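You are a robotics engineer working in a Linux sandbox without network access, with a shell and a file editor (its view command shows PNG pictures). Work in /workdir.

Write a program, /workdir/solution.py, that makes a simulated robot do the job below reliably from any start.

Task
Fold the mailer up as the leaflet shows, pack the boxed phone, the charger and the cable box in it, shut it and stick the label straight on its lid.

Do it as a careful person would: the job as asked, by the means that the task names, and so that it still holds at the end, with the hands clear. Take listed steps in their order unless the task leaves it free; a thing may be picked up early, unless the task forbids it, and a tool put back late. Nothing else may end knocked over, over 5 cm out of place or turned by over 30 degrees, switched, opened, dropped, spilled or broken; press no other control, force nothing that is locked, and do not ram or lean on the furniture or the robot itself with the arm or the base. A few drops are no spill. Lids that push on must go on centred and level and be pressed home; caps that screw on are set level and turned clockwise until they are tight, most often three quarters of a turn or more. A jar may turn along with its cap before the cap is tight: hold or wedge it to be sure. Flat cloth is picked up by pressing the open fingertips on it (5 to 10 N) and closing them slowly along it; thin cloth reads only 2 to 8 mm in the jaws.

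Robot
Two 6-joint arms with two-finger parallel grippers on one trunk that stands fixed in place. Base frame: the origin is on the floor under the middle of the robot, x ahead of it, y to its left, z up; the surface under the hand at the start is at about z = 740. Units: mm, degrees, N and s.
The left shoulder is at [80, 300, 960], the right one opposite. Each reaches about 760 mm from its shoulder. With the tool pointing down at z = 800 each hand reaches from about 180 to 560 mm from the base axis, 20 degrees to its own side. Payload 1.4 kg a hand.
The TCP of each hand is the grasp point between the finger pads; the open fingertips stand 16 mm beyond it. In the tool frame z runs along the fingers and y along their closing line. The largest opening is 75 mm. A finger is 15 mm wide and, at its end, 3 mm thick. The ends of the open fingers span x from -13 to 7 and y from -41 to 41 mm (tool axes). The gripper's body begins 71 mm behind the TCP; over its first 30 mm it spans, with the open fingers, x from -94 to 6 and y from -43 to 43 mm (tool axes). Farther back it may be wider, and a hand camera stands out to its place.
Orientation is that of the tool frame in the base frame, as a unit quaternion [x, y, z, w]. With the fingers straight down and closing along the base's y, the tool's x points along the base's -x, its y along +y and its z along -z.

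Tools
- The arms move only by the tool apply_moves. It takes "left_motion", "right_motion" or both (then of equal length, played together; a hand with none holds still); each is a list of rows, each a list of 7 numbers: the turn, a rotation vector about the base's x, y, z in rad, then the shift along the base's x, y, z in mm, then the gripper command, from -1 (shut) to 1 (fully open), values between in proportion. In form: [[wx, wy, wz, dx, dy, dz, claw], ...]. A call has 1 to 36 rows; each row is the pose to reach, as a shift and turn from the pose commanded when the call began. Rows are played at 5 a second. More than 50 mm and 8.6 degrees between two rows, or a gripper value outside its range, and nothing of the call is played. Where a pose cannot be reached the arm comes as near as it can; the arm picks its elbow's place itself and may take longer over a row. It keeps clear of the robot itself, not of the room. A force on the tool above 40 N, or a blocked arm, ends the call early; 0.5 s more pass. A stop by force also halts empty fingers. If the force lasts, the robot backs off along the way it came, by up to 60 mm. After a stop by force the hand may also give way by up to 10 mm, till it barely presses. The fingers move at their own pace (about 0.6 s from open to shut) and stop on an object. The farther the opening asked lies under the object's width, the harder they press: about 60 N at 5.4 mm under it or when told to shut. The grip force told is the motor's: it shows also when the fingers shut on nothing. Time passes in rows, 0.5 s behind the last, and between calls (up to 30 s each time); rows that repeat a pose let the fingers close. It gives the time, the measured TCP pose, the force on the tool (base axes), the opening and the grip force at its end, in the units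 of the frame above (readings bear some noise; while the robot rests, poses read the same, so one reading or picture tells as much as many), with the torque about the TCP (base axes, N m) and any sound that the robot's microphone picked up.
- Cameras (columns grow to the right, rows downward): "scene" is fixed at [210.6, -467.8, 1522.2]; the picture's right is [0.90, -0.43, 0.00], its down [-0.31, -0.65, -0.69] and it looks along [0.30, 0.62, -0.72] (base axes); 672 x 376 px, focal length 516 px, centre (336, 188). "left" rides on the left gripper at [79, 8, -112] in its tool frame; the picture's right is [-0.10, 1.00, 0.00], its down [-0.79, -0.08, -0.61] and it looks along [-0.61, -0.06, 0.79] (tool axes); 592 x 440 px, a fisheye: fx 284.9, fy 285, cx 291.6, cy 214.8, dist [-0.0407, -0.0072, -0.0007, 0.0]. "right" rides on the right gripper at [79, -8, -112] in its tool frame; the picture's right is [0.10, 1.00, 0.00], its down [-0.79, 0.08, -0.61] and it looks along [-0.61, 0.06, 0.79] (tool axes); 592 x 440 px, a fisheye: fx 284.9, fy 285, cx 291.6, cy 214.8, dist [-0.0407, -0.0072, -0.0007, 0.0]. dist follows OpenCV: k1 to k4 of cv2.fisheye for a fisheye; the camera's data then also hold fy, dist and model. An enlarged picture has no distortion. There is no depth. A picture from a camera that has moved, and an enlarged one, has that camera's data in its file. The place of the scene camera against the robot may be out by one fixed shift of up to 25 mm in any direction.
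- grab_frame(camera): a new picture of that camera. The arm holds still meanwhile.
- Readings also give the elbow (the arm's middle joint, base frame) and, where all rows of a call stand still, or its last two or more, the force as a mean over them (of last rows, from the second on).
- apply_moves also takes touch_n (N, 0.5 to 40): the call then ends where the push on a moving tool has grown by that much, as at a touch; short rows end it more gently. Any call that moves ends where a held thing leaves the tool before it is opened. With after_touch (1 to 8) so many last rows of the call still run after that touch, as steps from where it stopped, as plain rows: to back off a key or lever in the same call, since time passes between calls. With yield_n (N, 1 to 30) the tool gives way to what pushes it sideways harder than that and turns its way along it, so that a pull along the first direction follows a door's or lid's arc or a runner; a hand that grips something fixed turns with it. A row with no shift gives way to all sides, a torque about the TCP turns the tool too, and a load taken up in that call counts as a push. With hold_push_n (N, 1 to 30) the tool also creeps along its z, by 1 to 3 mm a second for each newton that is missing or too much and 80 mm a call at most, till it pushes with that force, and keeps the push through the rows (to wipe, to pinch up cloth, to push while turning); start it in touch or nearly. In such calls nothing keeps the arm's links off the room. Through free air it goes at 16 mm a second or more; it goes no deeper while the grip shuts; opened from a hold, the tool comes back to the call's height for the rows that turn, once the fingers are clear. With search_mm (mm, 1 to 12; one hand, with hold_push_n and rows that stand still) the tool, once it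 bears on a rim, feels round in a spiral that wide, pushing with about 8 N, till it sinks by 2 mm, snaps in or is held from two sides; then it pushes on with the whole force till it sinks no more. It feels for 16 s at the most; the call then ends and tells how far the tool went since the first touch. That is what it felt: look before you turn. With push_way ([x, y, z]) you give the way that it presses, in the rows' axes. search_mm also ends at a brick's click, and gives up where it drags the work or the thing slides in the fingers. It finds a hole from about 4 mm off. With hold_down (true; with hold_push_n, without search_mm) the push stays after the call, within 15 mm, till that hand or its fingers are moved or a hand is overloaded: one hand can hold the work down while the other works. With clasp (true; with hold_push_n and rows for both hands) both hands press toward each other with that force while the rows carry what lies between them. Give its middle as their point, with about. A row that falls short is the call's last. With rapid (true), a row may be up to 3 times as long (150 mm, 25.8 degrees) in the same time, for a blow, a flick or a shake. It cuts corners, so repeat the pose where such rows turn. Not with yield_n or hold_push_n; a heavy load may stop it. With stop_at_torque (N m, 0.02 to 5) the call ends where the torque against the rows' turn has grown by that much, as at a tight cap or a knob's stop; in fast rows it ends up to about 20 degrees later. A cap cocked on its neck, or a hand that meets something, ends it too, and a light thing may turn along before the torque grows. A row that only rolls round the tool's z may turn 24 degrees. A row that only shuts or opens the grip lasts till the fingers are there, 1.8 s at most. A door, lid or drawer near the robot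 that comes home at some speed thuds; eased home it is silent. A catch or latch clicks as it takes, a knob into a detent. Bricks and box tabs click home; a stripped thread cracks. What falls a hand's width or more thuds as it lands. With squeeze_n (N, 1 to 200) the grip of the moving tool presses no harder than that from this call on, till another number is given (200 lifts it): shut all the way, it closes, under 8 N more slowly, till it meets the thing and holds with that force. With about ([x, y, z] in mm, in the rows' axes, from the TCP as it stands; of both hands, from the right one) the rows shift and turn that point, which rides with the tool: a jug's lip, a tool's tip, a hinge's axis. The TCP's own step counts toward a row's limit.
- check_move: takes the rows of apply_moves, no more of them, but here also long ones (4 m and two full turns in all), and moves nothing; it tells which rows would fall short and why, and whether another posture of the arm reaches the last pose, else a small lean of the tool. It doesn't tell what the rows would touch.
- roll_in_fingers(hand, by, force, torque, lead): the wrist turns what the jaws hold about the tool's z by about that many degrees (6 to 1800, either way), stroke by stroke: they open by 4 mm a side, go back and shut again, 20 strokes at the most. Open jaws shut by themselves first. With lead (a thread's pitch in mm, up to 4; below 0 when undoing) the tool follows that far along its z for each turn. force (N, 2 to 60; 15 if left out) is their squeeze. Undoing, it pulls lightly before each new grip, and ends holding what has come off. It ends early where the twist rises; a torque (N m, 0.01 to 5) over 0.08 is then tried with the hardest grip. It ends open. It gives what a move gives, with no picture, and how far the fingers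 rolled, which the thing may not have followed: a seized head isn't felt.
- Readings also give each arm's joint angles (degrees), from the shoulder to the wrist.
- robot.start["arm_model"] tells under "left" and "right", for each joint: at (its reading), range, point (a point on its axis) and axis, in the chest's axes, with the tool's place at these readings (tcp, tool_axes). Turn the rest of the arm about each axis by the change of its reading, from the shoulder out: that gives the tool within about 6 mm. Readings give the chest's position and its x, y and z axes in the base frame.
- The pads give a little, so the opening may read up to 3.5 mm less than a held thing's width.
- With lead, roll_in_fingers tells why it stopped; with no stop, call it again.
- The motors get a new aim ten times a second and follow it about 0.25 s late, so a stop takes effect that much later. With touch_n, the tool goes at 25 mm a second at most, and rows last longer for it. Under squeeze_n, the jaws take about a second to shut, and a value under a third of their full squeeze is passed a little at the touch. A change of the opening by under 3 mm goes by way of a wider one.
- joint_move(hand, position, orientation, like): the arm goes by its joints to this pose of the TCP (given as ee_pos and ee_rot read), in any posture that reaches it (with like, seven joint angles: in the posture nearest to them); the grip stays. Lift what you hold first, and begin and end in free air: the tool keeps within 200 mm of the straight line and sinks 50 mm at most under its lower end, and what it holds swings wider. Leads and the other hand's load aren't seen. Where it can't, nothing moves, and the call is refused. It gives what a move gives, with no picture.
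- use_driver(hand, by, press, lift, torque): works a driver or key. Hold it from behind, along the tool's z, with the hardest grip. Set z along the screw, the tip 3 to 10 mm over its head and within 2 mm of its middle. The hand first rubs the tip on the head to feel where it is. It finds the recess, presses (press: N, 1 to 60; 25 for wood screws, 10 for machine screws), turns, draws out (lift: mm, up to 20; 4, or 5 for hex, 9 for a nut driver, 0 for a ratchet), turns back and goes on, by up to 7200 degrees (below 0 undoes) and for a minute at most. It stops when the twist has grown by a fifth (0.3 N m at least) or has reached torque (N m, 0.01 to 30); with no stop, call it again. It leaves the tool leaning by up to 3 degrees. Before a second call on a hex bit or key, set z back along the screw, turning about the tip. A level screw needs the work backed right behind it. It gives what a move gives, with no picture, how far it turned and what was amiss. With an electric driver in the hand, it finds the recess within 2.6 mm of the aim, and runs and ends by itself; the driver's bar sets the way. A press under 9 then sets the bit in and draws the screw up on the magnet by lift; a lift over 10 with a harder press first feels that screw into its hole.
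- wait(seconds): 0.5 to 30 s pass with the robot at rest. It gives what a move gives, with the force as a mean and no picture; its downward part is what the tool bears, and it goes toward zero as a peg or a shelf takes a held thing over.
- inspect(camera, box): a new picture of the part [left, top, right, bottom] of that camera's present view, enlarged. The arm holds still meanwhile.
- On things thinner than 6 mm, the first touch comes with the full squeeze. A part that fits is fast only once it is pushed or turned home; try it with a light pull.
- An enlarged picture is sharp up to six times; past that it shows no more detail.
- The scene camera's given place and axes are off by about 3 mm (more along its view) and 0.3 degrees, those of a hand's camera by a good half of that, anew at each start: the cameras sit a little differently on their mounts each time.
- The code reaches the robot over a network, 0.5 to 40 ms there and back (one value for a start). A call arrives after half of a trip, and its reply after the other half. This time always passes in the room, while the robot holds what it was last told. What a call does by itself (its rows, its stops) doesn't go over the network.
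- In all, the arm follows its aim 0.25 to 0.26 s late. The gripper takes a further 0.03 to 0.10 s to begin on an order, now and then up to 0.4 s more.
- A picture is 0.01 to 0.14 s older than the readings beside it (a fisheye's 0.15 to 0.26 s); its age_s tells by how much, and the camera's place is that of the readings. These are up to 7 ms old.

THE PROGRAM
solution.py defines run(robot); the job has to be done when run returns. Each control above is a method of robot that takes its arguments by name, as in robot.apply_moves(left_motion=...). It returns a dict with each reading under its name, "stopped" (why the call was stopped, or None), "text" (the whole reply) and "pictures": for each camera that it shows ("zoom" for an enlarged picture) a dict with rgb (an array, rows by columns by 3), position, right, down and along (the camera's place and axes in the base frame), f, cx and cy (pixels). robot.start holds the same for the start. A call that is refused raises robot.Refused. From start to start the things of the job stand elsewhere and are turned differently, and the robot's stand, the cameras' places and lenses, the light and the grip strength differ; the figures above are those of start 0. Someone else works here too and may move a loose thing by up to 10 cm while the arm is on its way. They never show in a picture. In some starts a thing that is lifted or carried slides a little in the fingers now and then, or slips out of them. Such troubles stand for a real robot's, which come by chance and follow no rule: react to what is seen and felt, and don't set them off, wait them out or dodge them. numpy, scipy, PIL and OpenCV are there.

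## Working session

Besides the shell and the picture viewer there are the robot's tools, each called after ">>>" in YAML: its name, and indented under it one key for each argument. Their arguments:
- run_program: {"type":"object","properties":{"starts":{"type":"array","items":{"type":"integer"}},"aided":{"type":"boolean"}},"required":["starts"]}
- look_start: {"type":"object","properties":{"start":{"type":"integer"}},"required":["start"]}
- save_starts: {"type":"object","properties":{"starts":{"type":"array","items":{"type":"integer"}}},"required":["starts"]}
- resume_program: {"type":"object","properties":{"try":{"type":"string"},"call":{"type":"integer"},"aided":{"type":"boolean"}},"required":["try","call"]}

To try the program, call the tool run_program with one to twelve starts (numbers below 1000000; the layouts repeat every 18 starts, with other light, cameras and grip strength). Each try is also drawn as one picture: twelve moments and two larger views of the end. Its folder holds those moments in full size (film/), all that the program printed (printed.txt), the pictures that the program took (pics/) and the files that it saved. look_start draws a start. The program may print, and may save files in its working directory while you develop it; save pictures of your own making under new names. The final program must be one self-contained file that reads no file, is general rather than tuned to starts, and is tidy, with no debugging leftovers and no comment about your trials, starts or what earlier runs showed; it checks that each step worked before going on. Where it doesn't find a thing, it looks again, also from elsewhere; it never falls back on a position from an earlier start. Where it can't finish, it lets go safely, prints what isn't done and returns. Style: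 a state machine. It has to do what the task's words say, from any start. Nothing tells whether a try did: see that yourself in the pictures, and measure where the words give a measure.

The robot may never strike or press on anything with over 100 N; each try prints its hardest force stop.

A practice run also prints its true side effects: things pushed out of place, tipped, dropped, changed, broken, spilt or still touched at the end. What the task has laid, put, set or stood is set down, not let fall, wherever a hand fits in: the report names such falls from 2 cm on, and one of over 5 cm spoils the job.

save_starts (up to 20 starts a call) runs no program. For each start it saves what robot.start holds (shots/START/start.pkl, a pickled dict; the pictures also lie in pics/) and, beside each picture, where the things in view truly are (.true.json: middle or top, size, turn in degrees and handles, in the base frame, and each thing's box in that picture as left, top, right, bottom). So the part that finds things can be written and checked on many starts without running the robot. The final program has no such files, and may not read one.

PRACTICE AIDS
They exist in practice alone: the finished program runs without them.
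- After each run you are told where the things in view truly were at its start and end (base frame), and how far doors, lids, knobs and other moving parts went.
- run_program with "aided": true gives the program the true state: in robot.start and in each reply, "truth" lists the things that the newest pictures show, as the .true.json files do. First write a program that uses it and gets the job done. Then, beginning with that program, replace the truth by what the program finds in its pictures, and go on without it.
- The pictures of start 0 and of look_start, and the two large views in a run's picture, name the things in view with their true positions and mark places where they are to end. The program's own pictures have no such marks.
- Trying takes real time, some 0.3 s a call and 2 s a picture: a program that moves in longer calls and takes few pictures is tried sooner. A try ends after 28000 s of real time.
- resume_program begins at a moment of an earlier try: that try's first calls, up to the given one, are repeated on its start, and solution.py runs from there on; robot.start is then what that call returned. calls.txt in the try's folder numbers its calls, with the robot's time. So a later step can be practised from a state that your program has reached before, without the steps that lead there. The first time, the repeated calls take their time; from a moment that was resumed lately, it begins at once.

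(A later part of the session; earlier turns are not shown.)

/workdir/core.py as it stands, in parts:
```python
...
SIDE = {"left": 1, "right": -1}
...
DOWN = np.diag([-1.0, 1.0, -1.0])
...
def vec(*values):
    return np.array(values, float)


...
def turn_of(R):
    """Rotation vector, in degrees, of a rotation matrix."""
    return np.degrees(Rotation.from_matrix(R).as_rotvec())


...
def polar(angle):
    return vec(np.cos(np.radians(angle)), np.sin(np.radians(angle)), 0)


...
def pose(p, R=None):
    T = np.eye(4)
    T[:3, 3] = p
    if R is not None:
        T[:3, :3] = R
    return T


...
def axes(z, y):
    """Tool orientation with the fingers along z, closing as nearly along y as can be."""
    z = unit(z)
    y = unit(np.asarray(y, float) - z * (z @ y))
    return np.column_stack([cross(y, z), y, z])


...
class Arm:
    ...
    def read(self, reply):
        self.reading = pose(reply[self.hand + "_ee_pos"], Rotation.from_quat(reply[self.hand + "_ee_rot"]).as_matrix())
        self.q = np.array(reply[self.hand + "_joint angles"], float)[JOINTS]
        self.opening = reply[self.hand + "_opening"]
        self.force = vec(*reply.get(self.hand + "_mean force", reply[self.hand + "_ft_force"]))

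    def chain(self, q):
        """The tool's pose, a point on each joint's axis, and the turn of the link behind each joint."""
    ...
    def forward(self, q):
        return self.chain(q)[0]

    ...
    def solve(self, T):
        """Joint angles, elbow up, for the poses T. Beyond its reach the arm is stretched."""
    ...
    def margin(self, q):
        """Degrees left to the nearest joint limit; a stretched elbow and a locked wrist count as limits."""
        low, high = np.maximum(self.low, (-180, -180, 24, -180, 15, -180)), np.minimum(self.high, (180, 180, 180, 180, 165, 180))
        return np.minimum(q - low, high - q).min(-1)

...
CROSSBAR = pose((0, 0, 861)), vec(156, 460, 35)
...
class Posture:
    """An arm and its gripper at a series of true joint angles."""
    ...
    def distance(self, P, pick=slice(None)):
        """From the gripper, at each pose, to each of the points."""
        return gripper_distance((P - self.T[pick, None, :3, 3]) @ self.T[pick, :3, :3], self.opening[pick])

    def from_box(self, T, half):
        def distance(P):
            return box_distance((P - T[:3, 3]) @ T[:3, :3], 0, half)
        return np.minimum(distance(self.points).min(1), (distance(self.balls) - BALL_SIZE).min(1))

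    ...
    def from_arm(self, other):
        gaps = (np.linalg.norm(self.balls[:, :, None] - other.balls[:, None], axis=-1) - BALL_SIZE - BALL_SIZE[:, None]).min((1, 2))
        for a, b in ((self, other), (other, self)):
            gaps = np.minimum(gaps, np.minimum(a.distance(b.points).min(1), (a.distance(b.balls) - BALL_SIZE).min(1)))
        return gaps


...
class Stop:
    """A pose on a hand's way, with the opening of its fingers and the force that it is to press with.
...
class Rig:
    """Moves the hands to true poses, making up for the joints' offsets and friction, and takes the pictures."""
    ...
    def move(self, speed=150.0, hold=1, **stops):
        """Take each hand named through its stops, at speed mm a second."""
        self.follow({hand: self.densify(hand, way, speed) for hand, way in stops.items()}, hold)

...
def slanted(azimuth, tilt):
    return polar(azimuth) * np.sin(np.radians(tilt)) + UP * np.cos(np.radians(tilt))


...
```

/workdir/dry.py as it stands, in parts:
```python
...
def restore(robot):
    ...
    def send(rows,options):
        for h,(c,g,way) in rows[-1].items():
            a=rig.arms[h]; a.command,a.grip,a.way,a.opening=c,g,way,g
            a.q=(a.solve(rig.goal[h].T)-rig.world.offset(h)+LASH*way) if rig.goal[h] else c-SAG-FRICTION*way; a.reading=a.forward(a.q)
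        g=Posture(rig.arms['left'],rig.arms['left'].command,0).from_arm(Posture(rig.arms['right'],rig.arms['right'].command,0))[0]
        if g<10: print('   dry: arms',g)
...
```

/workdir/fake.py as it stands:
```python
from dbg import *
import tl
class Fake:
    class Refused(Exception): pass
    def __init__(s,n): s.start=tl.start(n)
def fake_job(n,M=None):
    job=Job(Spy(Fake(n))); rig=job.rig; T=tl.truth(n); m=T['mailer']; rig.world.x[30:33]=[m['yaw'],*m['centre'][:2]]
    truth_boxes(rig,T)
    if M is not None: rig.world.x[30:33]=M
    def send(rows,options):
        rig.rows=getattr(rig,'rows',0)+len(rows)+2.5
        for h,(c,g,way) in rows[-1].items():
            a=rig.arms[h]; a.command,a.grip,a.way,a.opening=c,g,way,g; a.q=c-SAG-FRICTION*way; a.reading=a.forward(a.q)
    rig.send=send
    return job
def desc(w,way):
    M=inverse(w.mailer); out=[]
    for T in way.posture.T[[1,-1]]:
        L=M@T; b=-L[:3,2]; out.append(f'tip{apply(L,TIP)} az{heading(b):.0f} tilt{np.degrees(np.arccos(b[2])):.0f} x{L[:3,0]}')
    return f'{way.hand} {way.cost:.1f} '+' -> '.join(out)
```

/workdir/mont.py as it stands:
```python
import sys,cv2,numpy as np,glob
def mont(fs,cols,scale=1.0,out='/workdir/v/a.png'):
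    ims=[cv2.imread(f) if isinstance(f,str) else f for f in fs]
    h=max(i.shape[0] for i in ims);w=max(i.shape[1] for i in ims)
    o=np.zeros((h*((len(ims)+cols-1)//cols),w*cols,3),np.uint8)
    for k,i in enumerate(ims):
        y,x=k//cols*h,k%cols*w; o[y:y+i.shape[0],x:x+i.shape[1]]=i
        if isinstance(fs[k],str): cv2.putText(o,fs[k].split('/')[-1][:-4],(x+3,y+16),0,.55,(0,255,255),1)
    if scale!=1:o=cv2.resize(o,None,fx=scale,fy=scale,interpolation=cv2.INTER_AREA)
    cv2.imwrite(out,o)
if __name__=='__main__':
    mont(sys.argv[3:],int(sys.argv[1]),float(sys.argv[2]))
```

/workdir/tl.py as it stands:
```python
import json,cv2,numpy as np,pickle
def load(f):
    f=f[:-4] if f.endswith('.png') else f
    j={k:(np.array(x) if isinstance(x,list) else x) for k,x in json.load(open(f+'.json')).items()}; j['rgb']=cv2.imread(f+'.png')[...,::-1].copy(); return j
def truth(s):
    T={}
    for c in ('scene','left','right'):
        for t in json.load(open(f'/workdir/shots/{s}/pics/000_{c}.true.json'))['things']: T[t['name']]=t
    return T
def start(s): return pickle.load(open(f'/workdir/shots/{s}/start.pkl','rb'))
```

```bash
cd /workdir && cp solution.py s_lift.py && cat > solution.py <<'E'
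import sys; sys.path.insert(0,'/workdir')
from dbg import *
def run(robot):
    rig=Rig(robot); rng=np.random.default_rng(2); out=[]
    rig.move(left=[Stop(pose(vec(350,280,900),DOWN),0)],right=[Stop(pose(vec(350,-280,900),DOWN),0)])
    def rows(h,Ts):
        a=rig.arms[h]; S=a.forward(a.command)
        return [[float(x) for x in (*np.radians(turn_of(T[:3,:3]@S[:3,:3].T)),*(T[:3,3]-S[:3,3]),-1)] for T in Ts]
    def rnd(h,d):
        while True:
            az=rng.uniform(-180,180); R=axes(-slanted(az,rng.uniform(0,1)**1.8*80),polar(rng.uniform(0,360)))
            p=vec(rng.uniform(230,520),rng.uniform(-120,120)-SIDE[h]*30,745+rng.uniform(0,1)**2*180)
            Ts=np.array([pose(p+d*SIDE[h]*s,R) for s in np.linspace(150,0,51)])
            q=rig.arms[h].solve(Ts)
            if rig.arms[h].margin(q).min()>5 and Posture(rig.arms[h],q,0).from_box(*CROSSBAR).min()>15: return Ts,q
    while len(out)<1300:
        d=polar(90+rng.uniform(-50,50))
        (A,qa),(B,qb)=rnd('left',d),rnd('right',d)
        g=Posture(rig.arms['left'],qa,0).from_arm(Posture(rig.arms['right'],qb,0))
        if g[0]<45 or g.min()>-25: continue
        k=max(int(np.argmax(g<45))-1,0); s=slice(k,k+24)
        r=robot.check_move(left_motion=rows('left',A[s]),right_motion=rows('right',B[s]))
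        out.append((qa[s],qb[s],g[s],r['text']))
    pickle.dump(out,open('keep.pkl','wb'))
E
```

```text
(no output)
```

>>> run_program:
  starts: [13]
  aided: true

```text
start 13: the program ran to its end; ended at 57 s after 1301 calls; force stops 0; side effects: none; picture: runs/028_start13/film.png
truly, at the start (base frame, mm): mailer middle [465.0, -72.0, 741.0], turned -123.0 degrees; boxed phone middle [519.0, 200.0, 750.0], turned 71.0 degrees; mailer inside top [468.0, -74.0, 743.0], turned -123.0 degrees; charger middle [650.0, 252.0, 753.0], turned 180.0 degrees; cable box middle [656.0, 158.0, 749.0], turned 38.0 degrees; label middle [449.0, -421.0, 815.0], turned -102.0 degrees; mailer right front ear middle [328.0, -124.0, 741.0], turned to -0.0 degrees (shut 90.0, open 0.0); mailer right outer wall middle [396.0, -177.0, 741.0], turned to -0.0 degrees (shut 90.0, open 0.0); mailer right wall top middle [378.0, -205.0, 741.0], turned to 0.0 degrees (shut 90.0, open 0.0); mailer right inner wall middle [360.0, -232.0, 741.0], turned to 0.0 degrees (shut 90.0, open 0.0); mailer front wall middle [392.0, -24.0, 741.0], turned to 0.0 degrees (shut 90.0, open 0.0); mailer right back ear middle [472.0, -218.0, 741.0], turned to 0.0 degrees (shut 90.0, open 0.0); mailer back wall middle [538.0, -119.0, 741.0], turned to -0.0 degrees (shut 90.0, open 0.0); mailer left front ear middle [458.0, 74.0, 741.0], turned to -0.0 degrees (shut 90.0, open 0.0); mailer right lid wing middle [552.0, -256.0, 741.0], turned to 0.0 degrees (shut 90.0, open 0.0); mailer left outer wall middle [534.0, 34.0, 741.0], turned to -0.0 degrees (shut 90.0, open 0.0)
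truly, at the end (base frame, mm): mailer middle [465.0, -72.0, 741.0], turned -123.0 degrees; boxed phone middle [519.0, 200.0, 750.0], turned 71.0 degrees; mailer inside top [468.0, -74.0, 743.0], turned -123.0 degrees; charger middle [650.0, 252.0, 753.0], turned 180.0 degrees; cable box middle [656.0, 158.0, 749.0], turned 38.0 degrees; label middle [449.0, -421.0, 815.0], turned -102.0 degrees; mailer right inner wall middle [360.0, -232.0, 741.0], turned to 0.0 degrees (shut 90.0, open 0.0); mailer right wall top middle [378.0, -205.0, 741.0], turned to 0.0 degrees (shut 90.0, open 0.0); mailer right outer wall middle [396.0, -177.0, 741.0], turned to -0.0 degrees (shut 90.0, open 0.0); mailer right back ear middle [472.0, -218.0, 741.0], turned to 0.0 degrees (shut 90.0, open 0.0); mailer right front ear middle [328.0, -124.0, 741.0], turned to -0.0 degrees (shut 90.0, open 0.0); label feeder middle [489.0, -429.0, 777.0], turned -102.0 degrees; mailer right lid wing middle [552.0, -256.0, 741.0], turned to 0.0 degrees (shut 90.0, open 0.0); mailer left front ear middle [458.0, 74.0, 741.0], turned to -0.0 degrees (shut 90.0, open 0.0); air blower middle [357.0, -548.0, 797.0], turned -90.0 degrees; mailer back wall middle [538.0, -119.0, 741.0], turned to -0.0 degrees (shut 90.0, open 0.0)
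truly, parts that move: mailer right front ear turns from 90 (shut) to 0 (open) degrees: -0 at the start, -0 to -0 on the way, -0 at the end; mailer right outer wall turns from 90 (shut) to 0 (open) degrees: -0 at the start, -0 to -0 on the way, -0 at the end; mailer right wall top turns from 90 (shut) to 0 (open) degrees: 0 at the start, 0 to 0 on the way, 0 at the end; mailer right inner wall turns from 90 (shut) to 0 (open) degrees: 0 at the start, 0 to 0 on the way, 0 at the end; mailer front wall turns from 90 (shut) to 0 (open) degrees: 0 at the start, 0 to 0 on the way, 0 at the end; mailer right back ear turns from 90 (shut) to 0 (open) degrees: 0 at the start, 0 to 0 on the way, 0 at the end; mailer back wall turns from 90 (shut) to 0 (open) degrees: -0 at the start, -0 to -0 on the way, -0 at the end; mailer left front ear turns from 90 (shut) to 0 (open) degrees: -0 at the start, -0 to -0 on the way, -0 at the end
```

```bash
cd /workdir && cat > keepfit.py <<'E'
from fake import *
import re
A=fake_job(13).rig.arms
D=pickle.load(open('runs/028_start13/keep.pkl','rb'))
QA=[];QB=[];Y=[];G=[]
for qa,qb,g,t in D:
    m=re.match(r'(\w+) hand would fall short: row (\d+)',t)
    if m and 'other arm' not in t: continue
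    k=int(m[2])-1 if m else None
    if k==0: continue
    idx=[(k,-1),(k-1,1)] if m else [(len(g)-1,1),(len(g)-6,1),(max(len(g)-11,0),1)]
    for i,y in idx: QA.append(qa[i]);QB.append(qb[i]);Y.append(y);G.append(g[i])
QA,QB,Y,G=map(np.array,(QA,QB,Y,G)); print(len(Y),(Y<0).sum(),'old gap at first fail',np.percentile(G[Y<0],[0,5,25,50,75,95,99,100]))
_,Pa,Ra=A['left'].chain(QA); _,Pb,Rb=A['right'].chain(QB)
print(A['left'].links,A['left'].wrist,A['left'].upright)
B=np.array([(2,0,0,0,50),(2,-60,0,55,40),(2,-60,0,120,34),(2,-60,0,180,34),(3,0,0,0,42),(3,-30,0,40,32),(3,0,0,74,36),(3,-40,0,74,32),(3,-75,0,74,32),
 (4,0,0,0,34),(5,0,0,45,30),(5,0,0,80,30)],float)
link=B[:,0].astype(int); C=B[:,1:4].copy(); r=B[:,4].copy()
# tool-frame guesses for gripper balls
ex=np.array([(-44,0,-130,30),(-44,0,-85,40),(-75,25,-84,22),(-75,-25,-84,22),(-15,25,-84,22),(-15,-25,-84,22),(30,0,-112,15),(79,0,-112,15)],float)
C=np.vstack([C[:10],(ex[:,:3]-A['left'].wrist)@A['left'].upright.T]); r=np.concatenate([r[:10],ex[:,3]]); link=np.concatenate([link[:10],[5]*8])
import sys
mask=np.ones((len(r),len(r)),bool)
if sys.argv[1]=='1': mask[np.ix_(link==5,link==5)]=False
C0,r0=C.copy(),r.copy(); m=[0,0];v=[0,0]
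for it in range(1,701):
    a=Pa[:,link]+np.einsum('nkij,kj->nki',Ra[:,link],C); b=Pb[:,link]+np.einsum('nkij,kj->nki',Rb[:,link],C)
    d=a[:,:,None]-b[:,None]; L=np.sqrt((d*d).sum(-1)); g=np.where(mask,L-r[:,None]-r,1e3); gm=g.min((1,2))
    W=np.exp(-(g-gm[:,None,None])/2.0); W/=W.sum((1,2),keepdims=True)
    e=-Y/(1+np.exp(np.clip(Y*gm/2.5,-30,30))); W*=e[:,None,None]
    u=d/L[...,None]*W[...,None]
    gC=np.einsum('nki,nkij->kj',u.sum(2),Ra[:,link])-np.einsum('nki,nkij->kj',u.sum(1),Rb[:,link])+0.01*(C-C0); gr=-W.sum((0,1))-W.sum((0,2))+0.01*(r-r0)
    for k,(p,gp) in enumerate(((C,gC),(r,gr))):
        m[k]=.9*m[k]+.1*gp; v[k]=.99*v[k]+.01*gp**2; p-=(0.5 if it<500 else .1)*m[k]/(np.sqrt(v[k]/(1-.99**it))+1e-6)
print('fail gap',np.percentile(gm[Y<0],[0,5,25,50,75,95,99,100]),'ok gap',np.percentile(gm[Y>0],[0,1,5,25]))
use=np.bincount(np.concatenate(np.unravel_index(g[Y<0].reshape((Y<0).sum(),-1).argmin(1),mask.shape)),minlength=len(r))
for k in range(len(r)): print(link[k],C[k],round(r[k]),use[k],C[k]@A['left'].upright+A['left'].wrist if link[k]==5 else '')
E
(python keepfit.py 0 > /tmp/k0 &  python keepfit.py 1 >/tmp/k1; wait); cat /tmp/k0; tail -19 /tmp/k1
```

```text
3812 82 old gap at first fail [-28.7 -22.3 -15.4 -10.8  -5.4   0.9  26.9  29.5]
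[[ 20.   -0.   40.9]
 [  0.1   0.  264. ]
 [-59.9  -0.  245. ]
 [ -0.1   0.   74. ]] [ -44.     0.  -166.3] [[ 1.  0.  0.]
 [ 0. -0. -1.]
 [-0.  1. -0.]]
fail gap [-4.5 -0.5  5.3 14.4 25.9 49.  77.1 77.1] ok gap [-6.1  0.4  5.3 16.1]
2 [-1.6 10.  -7.9] 26 0 
2 [-113.7  -88.2   91.4] 14 10 
2 [-69.4  52.3 147.4] 6 6 
2 [-34.8 -31.5 161.6] 1 3 
3 [-19.  -61.3 -42.3] 5 17 
3 [-34.5 -58.   72.9] 5 21 
3 [-17.3  72.4  89.3] 7 27 
3 [ -9.8 -14.2  64.5] -7 0 
3 [-86.2   2.6  60.6] 6 27 
4 [-20.1  36.4  40. ] -4 2 
5 [  1.3 -40.9  10.2] -8 0 [ -42.7   10.3 -125.4]
5 [ 10.3 -75.    8.1] -7 0 [-33.7   8.1 -91.3]
5 [-61.5 -61.7  40.9] 6 14 [-105.5   40.9 -104.6]
5 [-15.9 -81.  -14.3] -10 1 [-59.9 -14.3 -85.3]
5 [  5.8 -82.   30.6] -4 2 [-38.2  30.6 -84.3]
5 [   9.9 -111.3  -70.4] 5 11 [-34.1 -70.4 -55. ]
5 [ 63.1 -48.  -25. ] -1 3 [  19.1  -25.  -118.3]
5 [143.3 -45.5 -18.8] 9 20 [  99.2  -18.8 -120.8]
fail gap [-5.8  0.1  6.3 15.4 26.7 50.9 69.8 74.8] ok gap [-11.6   0.4   5.3  15.7]
2 [ -6.9   9.4 -11.2] 26 0 
2 [-99.6 -90.2  67.7] 16 10 
2 [-82.8  40.8 141.5] 4 6 
2 [-26.2 -32.1 162.6] 0 1 
3 [ -4.6 -68.9  -8.3] 6 16 
3 [-36.2 -65.4  61. ] 5 20 
3 [-7.6 73.6 76.4] 7 31 
3 [-5.5 -9.4 53.7] -5 0 
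3 [-83.1  -0.8  46.9] 7 34 
4 [-58.   35.5  -6.5] 0 11 
5 [ -0.5 -39.9   5.9] -4 0 [ -44.5    5.9 -126.4]
5 [ 10.8 -62.6  12.1] -6 0 [ -33.2   12.1 -103.7]
5 [-42.7 -78.3  24.8] 3 8 [-86.8  24.8 -87.9]
5 [-33.9 -69.  -38.2] -3 2 [-77.9 -38.2 -97.3]
5 [ 29.8 -85.2  19.4] -4 0 [-14.2  19.4 -81.1]
5 [  37.6 -127.5  -56.1] 7 12 [ -6.5 -56.1 -38.8]
5 [ 77.7 -56.6 -25.6] 1 3 [  33.7  -25.6 -109.7]
5 [149.3 -44.8 -14.7] 9 10 [ 105.3  -14.7 -121.5]
```

```bash
cd /workdir && cat > t2.py <<'E'
from fake import *
import re,collections
A=fake_job(13).rig.arms
D=pickle.load(open('runs/028_start13/keep.pkl','rb'))
c=collections.Counter(re.sub(r'[\d.]+','N',d[3])[:130] for d in D)
for k,v in c.most_common(8): print(v,repr(k))
f=[i for i,d in enumerate(D) if 'other arm' in d[3]]; print(np.histogram(f,10,(0,1300))[0])
print([re.findall(r'row (\d+)',D[i][3])[0] for i in f][:40])
print(np.percentile([d[2].min() for d in D if 'every' in d[3]],[0,25,50,75,100]))
E
python t2.py
```

```text
1216 'every row is in reach'
51 'left hand would fall short: row N (row N: the arm would meet the other arm; short by N mm and N degrees; another posture of the ar'
31 'right hand would fall short: row N (row N: the arm would meet the other arm; short by N mm and N degrees; another posture of the a'
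1 'right hand would fall short: row N, N, N, N, N, N, N, N, N, N, N, N, N, N, N, N, N, N, N, N, N, N, N, N (row N: joint N at its end'
1 'right hand would fall short: row N, N (row N: the arm would meet the other arm; short by N mm and N degrees; another posture of th'
[ 7  8  5  8 13 10  9  5 10  8]
['5', '16', '16', '16', '13', '11', '15', '12', '14', '11', '20', '15', '12', '11', '19', '11', '14', '12', '15', '12', '10', '15', '13', '13', '10', '11', '22', '16', '11', '10', '24', '11', '1', '11', '20', '14', '23', '13', '13', '13']
[-76.  -49.7 -41.  -29.4  10.4]
```

```bash
cd /workdir && cat > t2.py <<'E'
from fake import *
import re,collections
A=fake_job(13).rig.arms
D=pickle.load(open('runs/028_start13/keep.pkl','rb'))+pickle.load(open('runs/018_start13/keep.pkl','rb'))
def gaps(qa,qb):
    a,b=Posture(A['left'],qa,0),Posture(A['right'],qb,0)
    g=np.zeros((len(a.q),13,13))
    g[:,:12,:12]=np.linalg.norm(a.balls[:,:,None]-b.balls[:,None],axis=-1)-BALL_SIZE-BALL_SIZE[:,None]
    g[:,12,:12]=a.distance(b.balls)-BALL_SIZE; g[:,:12,12]=b.distance(a.balls)-BALL_SIZE; g[:,12,12]=np.minimum(a.distance(b.points).min(1),b.distance(a.points).min(1))
    return np.minimum(g,g.transpose(0,2,1))
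ok=np.array([gaps(d[0],d[1]).min(0) for d in D if 'every' in d[3]])
np.set_printoptions(precision=0)
print(np.percentile(ok,1,axis=0)[3:,3:])
bad=np.array([gaps(d[0],d[1])[int(re.findall(r'row (\d+)',d[3])[0])-1] for d in D if 'other arm' in d[3]])
c=collections.Counter(np.unravel_index(g.argmin(),g.shape) for g in bad); print([(int(a),int(b),n) for (a,b),n in c.most_common(14)])
E
python t2.py
```

```text
[[ 88.  58.  31.  -7. -24.  14. -10. -20.  41.  13.]
 [ 58.  44.  10. -18. -29.  -3. -32. -41.   9.  -4.]
 [ 31.  10.   1. -36. -37. -13. -38. -52. -14. -27.]
 [ -7. -18. -36. -45. -56. -41. -53. -63. -34. -54.]
 [-24. -29. -37. -56. -51. -53. -55. -62. -42. -54.]
 [ 14.  -3. -13. -41. -53. -36. -57. -64. -38. -55.]
 [-10. -32. -38. -53. -55. -57. -53. -61. -50. -54.]
 [-20. -41. -52. -63. -62. -64. -61. -57. -56. -59.]
 [ 41.   9. -14. -34. -42. -38. -50. -56. -24. -51.]
 [ 13.  -4. -27. -54. -54. -55. -54. -59. -51. -30.]]
[(10, 12, 29), (12, 12, 17), (7, 10, 16), (6, 10, 15), (10, 10, 14), (8, 10, 11), (7, 12, 10), (9, 12, 10), (6, 12, 7), (5, 10, 6), (9, 10, 6), (11, 12, 6), (8, 12, 5), (10, 11, 4)]
```

```bash
cd /workdir && python - <<'E'
s=open('keepfit.py').read()
s=s.replace("D=pickle.load(open('runs/028_start13/keep.pkl','rb'))","D=pickle.load(open('runs/028_start13/keep.pkl','rb'))+pickle.load(open('runs/018_start13/keep.pkl','rb'))")
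s=s.replace("if m else [(len(g)-1,1),(len(g)-6,1),(max(len(g)-11,0),1)]","if m else []").replace("+0.01*(C-C0)","+0.03*(C-C0)").replace("+0.01*(r-r0)","+0.03*(r-r0)")
s+='''
o=np.argsort(-G*(Y<0))[:5]
for i in o: print(round(G[i]),round(gm[i]),np.unravel_index(g[i].argmin(),mask.shape),QA[i],QB[i])
'''
open('keepfit.py','w').write(s)
E
python keepfit.py 0 | sed 's/np.int64//g'; cp s_lift.py solution.py; sed -i "s/        g=Posture(rig.arms\['left'\],rig.arms\['left'\].command,0).from_arm(Posture(rig.arms\['right'\],rig.arms\['right'\].command,0))\[0\]/        P=[Posture(a,np.array([r[h][0] if h in r else a.command for r in rows]),0) for h,a in rig.arms.items()]; g=P[0].from_arm(P[1]).min()/; s/if g<10/if g<15/" dry.py; python dry.py 025_start10 10 | grep dry
```

```text
326 163 old gap at first fail [-33.9 -22.7 -16.2 -11.7  -5.7   0.9  15.1  29.5]
[[ 20.   -0.   40.9]
 [  0.1   0.  264. ]
 [-59.9  -0.  245. ]
 [ -0.1   0.   74. ]] [ -44.     0.  -166.3] [[ 1.  0.  0.]
 [ 0. -0. -1.]
 [-0.  1. -0.]]
fail gap [-35.6 -12.7  -6.6  -3.2  -0.2  12.4  25.2  33.7] ok gap [-29.7 -27.3  -8.3  -0.3]
2 [-0.  -0.3  1.6] 51 2 
2 [-80.  -17.1  43.9] 64 5 
2 [-59.8  -3.2 123.7] 33 5 
2 [-65.1  -2.1 200.6] 43 13 
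3 [-7.4  0.7  0.5] 48 51 
3 [-71.3  -0.8  47.6] 31 67 
3 [ -2.4  34.7 134.5] 33 34 
3 [-40.    2.8  72.2] 25 5 
3 [-75.8   3.7  81.6] 28 79 
4 [8.2 2.9 6.1] 34 7 
5 [-16.4 -41.8   3.2] 24 6 [ -60.4    3.2 -124.5]
5 [  14.8 -100.9   -2.6] 34 15 [-29.2  -2.6 -65.4]
5 [-28.9 -87.7  29.8] 19 5 [-72.9  29.8 -78.6]
5 [-47.8 -95.7 -37.1] 4 10 [-91.8 -37.1 -70.6]
5 [ 26.5 -83.3  23.9] 18 1 [-17.5  23.9 -83. ]
5 [ 23.2 -80.5 -22.7] 12 2 [-20.8 -22.7 -85.8]
5 [ 82.1 -59.8   0.4] -4 1 [  38.1    0.4 -106.5]
5 [139.5 -22.1  -5.4] 5 18 [  95.5   -5.4 -144.2]
29 -1 ((1), (5)) [29.9 59.4 71.1 30.8 68.6 13.2] [  57.4   18.6   98.5   68.6   84.8 -105.6]
26 3 ((1), (5)) [ 24.7  57.2 104.7 -51.6  41.7 -14.9] [  61.6   27.7   96.5   56.4   80.8 -101. ]
8 -1 ((5), (4)) [ 44.1  47.2  94.7  62.9  64.  101.6] [ 31.6  52.4  95.8 -17.1  77.6 -13.2]
7 -4 ((5), (0)) [ 62.8  47.8  70.6  74.1  89.  -44.6] [15.3 71.3 80.8 82.2 61.9 35.6]
2 -3 ((4), (8)) [31.3 67.5 48.  68.2 86.3 74.1] [ 30.9  39.3  73.9  67.   89.  -20.8]
dry ok 1.24721074
```

```bash
cd /workdir && sed "s/        if g<15: print.*/        if len(rows)>20: print(P[0].from_arm(P[1]),P[0].q[18:26],P[1].q[0],P[0].T[18:26,:3,3],sep='\\\\n'); sys.exit()/" dry.py > dry2.py; python dry2.py 025_start10 10; cat runs/027_start10/calls.txt | tail -4; python mont.py 2 1 $(ls runs/027_start10/film/* | tail -2)
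```

```text
3.61535200421499 right 0.4 tip[-24.3  15.5   3.2] az41 tilt18 x[-0.9 -0.4  0.3] -> tip[-24.3  15.5   3.2] az41 tilt18 x[-0.9 -0.4  0.3]
[218.6 200.8 180.2 169.4 163.4 150.3 140.  126.2 115.4 101.   90.3  75.9  65.1  60.8  47.9  49.9  46.4  33.4  28.9  15.3  23.1  18.8  15.4  15.4  21.5  27.8  38.1  52.2
  63.5  65.4  65.4]
[[ 47.8   4.1 109.9  33.2  71.8   4.7]
 [ 49.2   6.1 111.4  31.6  74.2   1.8]
 [ 50.7   8.2 113.   30.   76.6  -1.1]
 [ 52.2  10.2 114.5  28.4  79.1  -4. ]
 [ 53.7  12.2 116.1  26.8  81.5  -6.9]
 [ 55.2  14.2 117.6  25.3  83.9  -9.9]
 [ 56.7  16.2 119.2  23.7  86.3 -12.8]
 [ 58.2  18.3 120.7  22.1  88.8 -15.7]]
[ 34.4  58.1  89.9  40.   81.5 103.8]
[[271.2 -15.3 960.9]
 [269.5 -14.7 939.3]
 [267.2 -13.1 918.2]
 [264.3 -10.5 897.8]
 [261.1  -6.9 878.1]
 [257.5  -2.3 859.2]
 [253.7   3.2 841.2]
 [249.8   9.6 824.1]]
11 12.3 s apply_moves
12 16.3 s apply_moves
13 18.8 s apply_moves
14 24.2 s apply_moves
```

View /workdir/v/a.png

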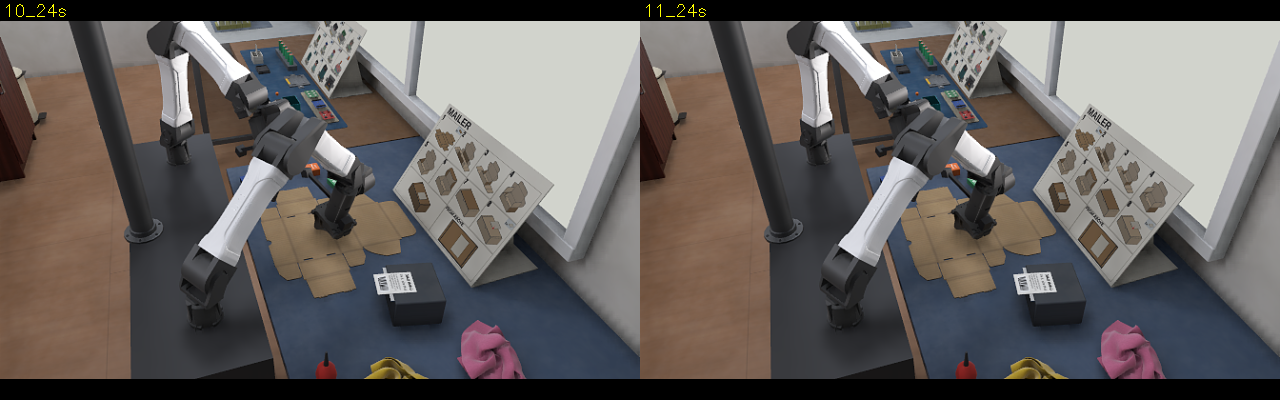

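```bash
cd /workdir && wc -l src/*.py *.py
```

```text
   287 src/a_geom.py
    95 src/b_arm.py
   161 src/c_room.py
   279 src/d_world.py
   265 src/e_rig.py
   170 src/g_fold.py
     7 src/z_job.py
  1264 core.py
    98 dbg.py
    66 dev.py
    27 dry.py
    27 dry2.py
    20 fake.py
    40 keepfit.py
    44 kin.py
    12 mont.py
    29 s_front.py
    24 s_lift.py
    24 solution.py
    11 t1.py
    15 t2.py
    42 t3.py
    22 t4.py
    24 t5.py
    17 t6.py
    20 t7.py
    25 t8.py
    10 tl.py
   216 vis.py
  3341 total
```

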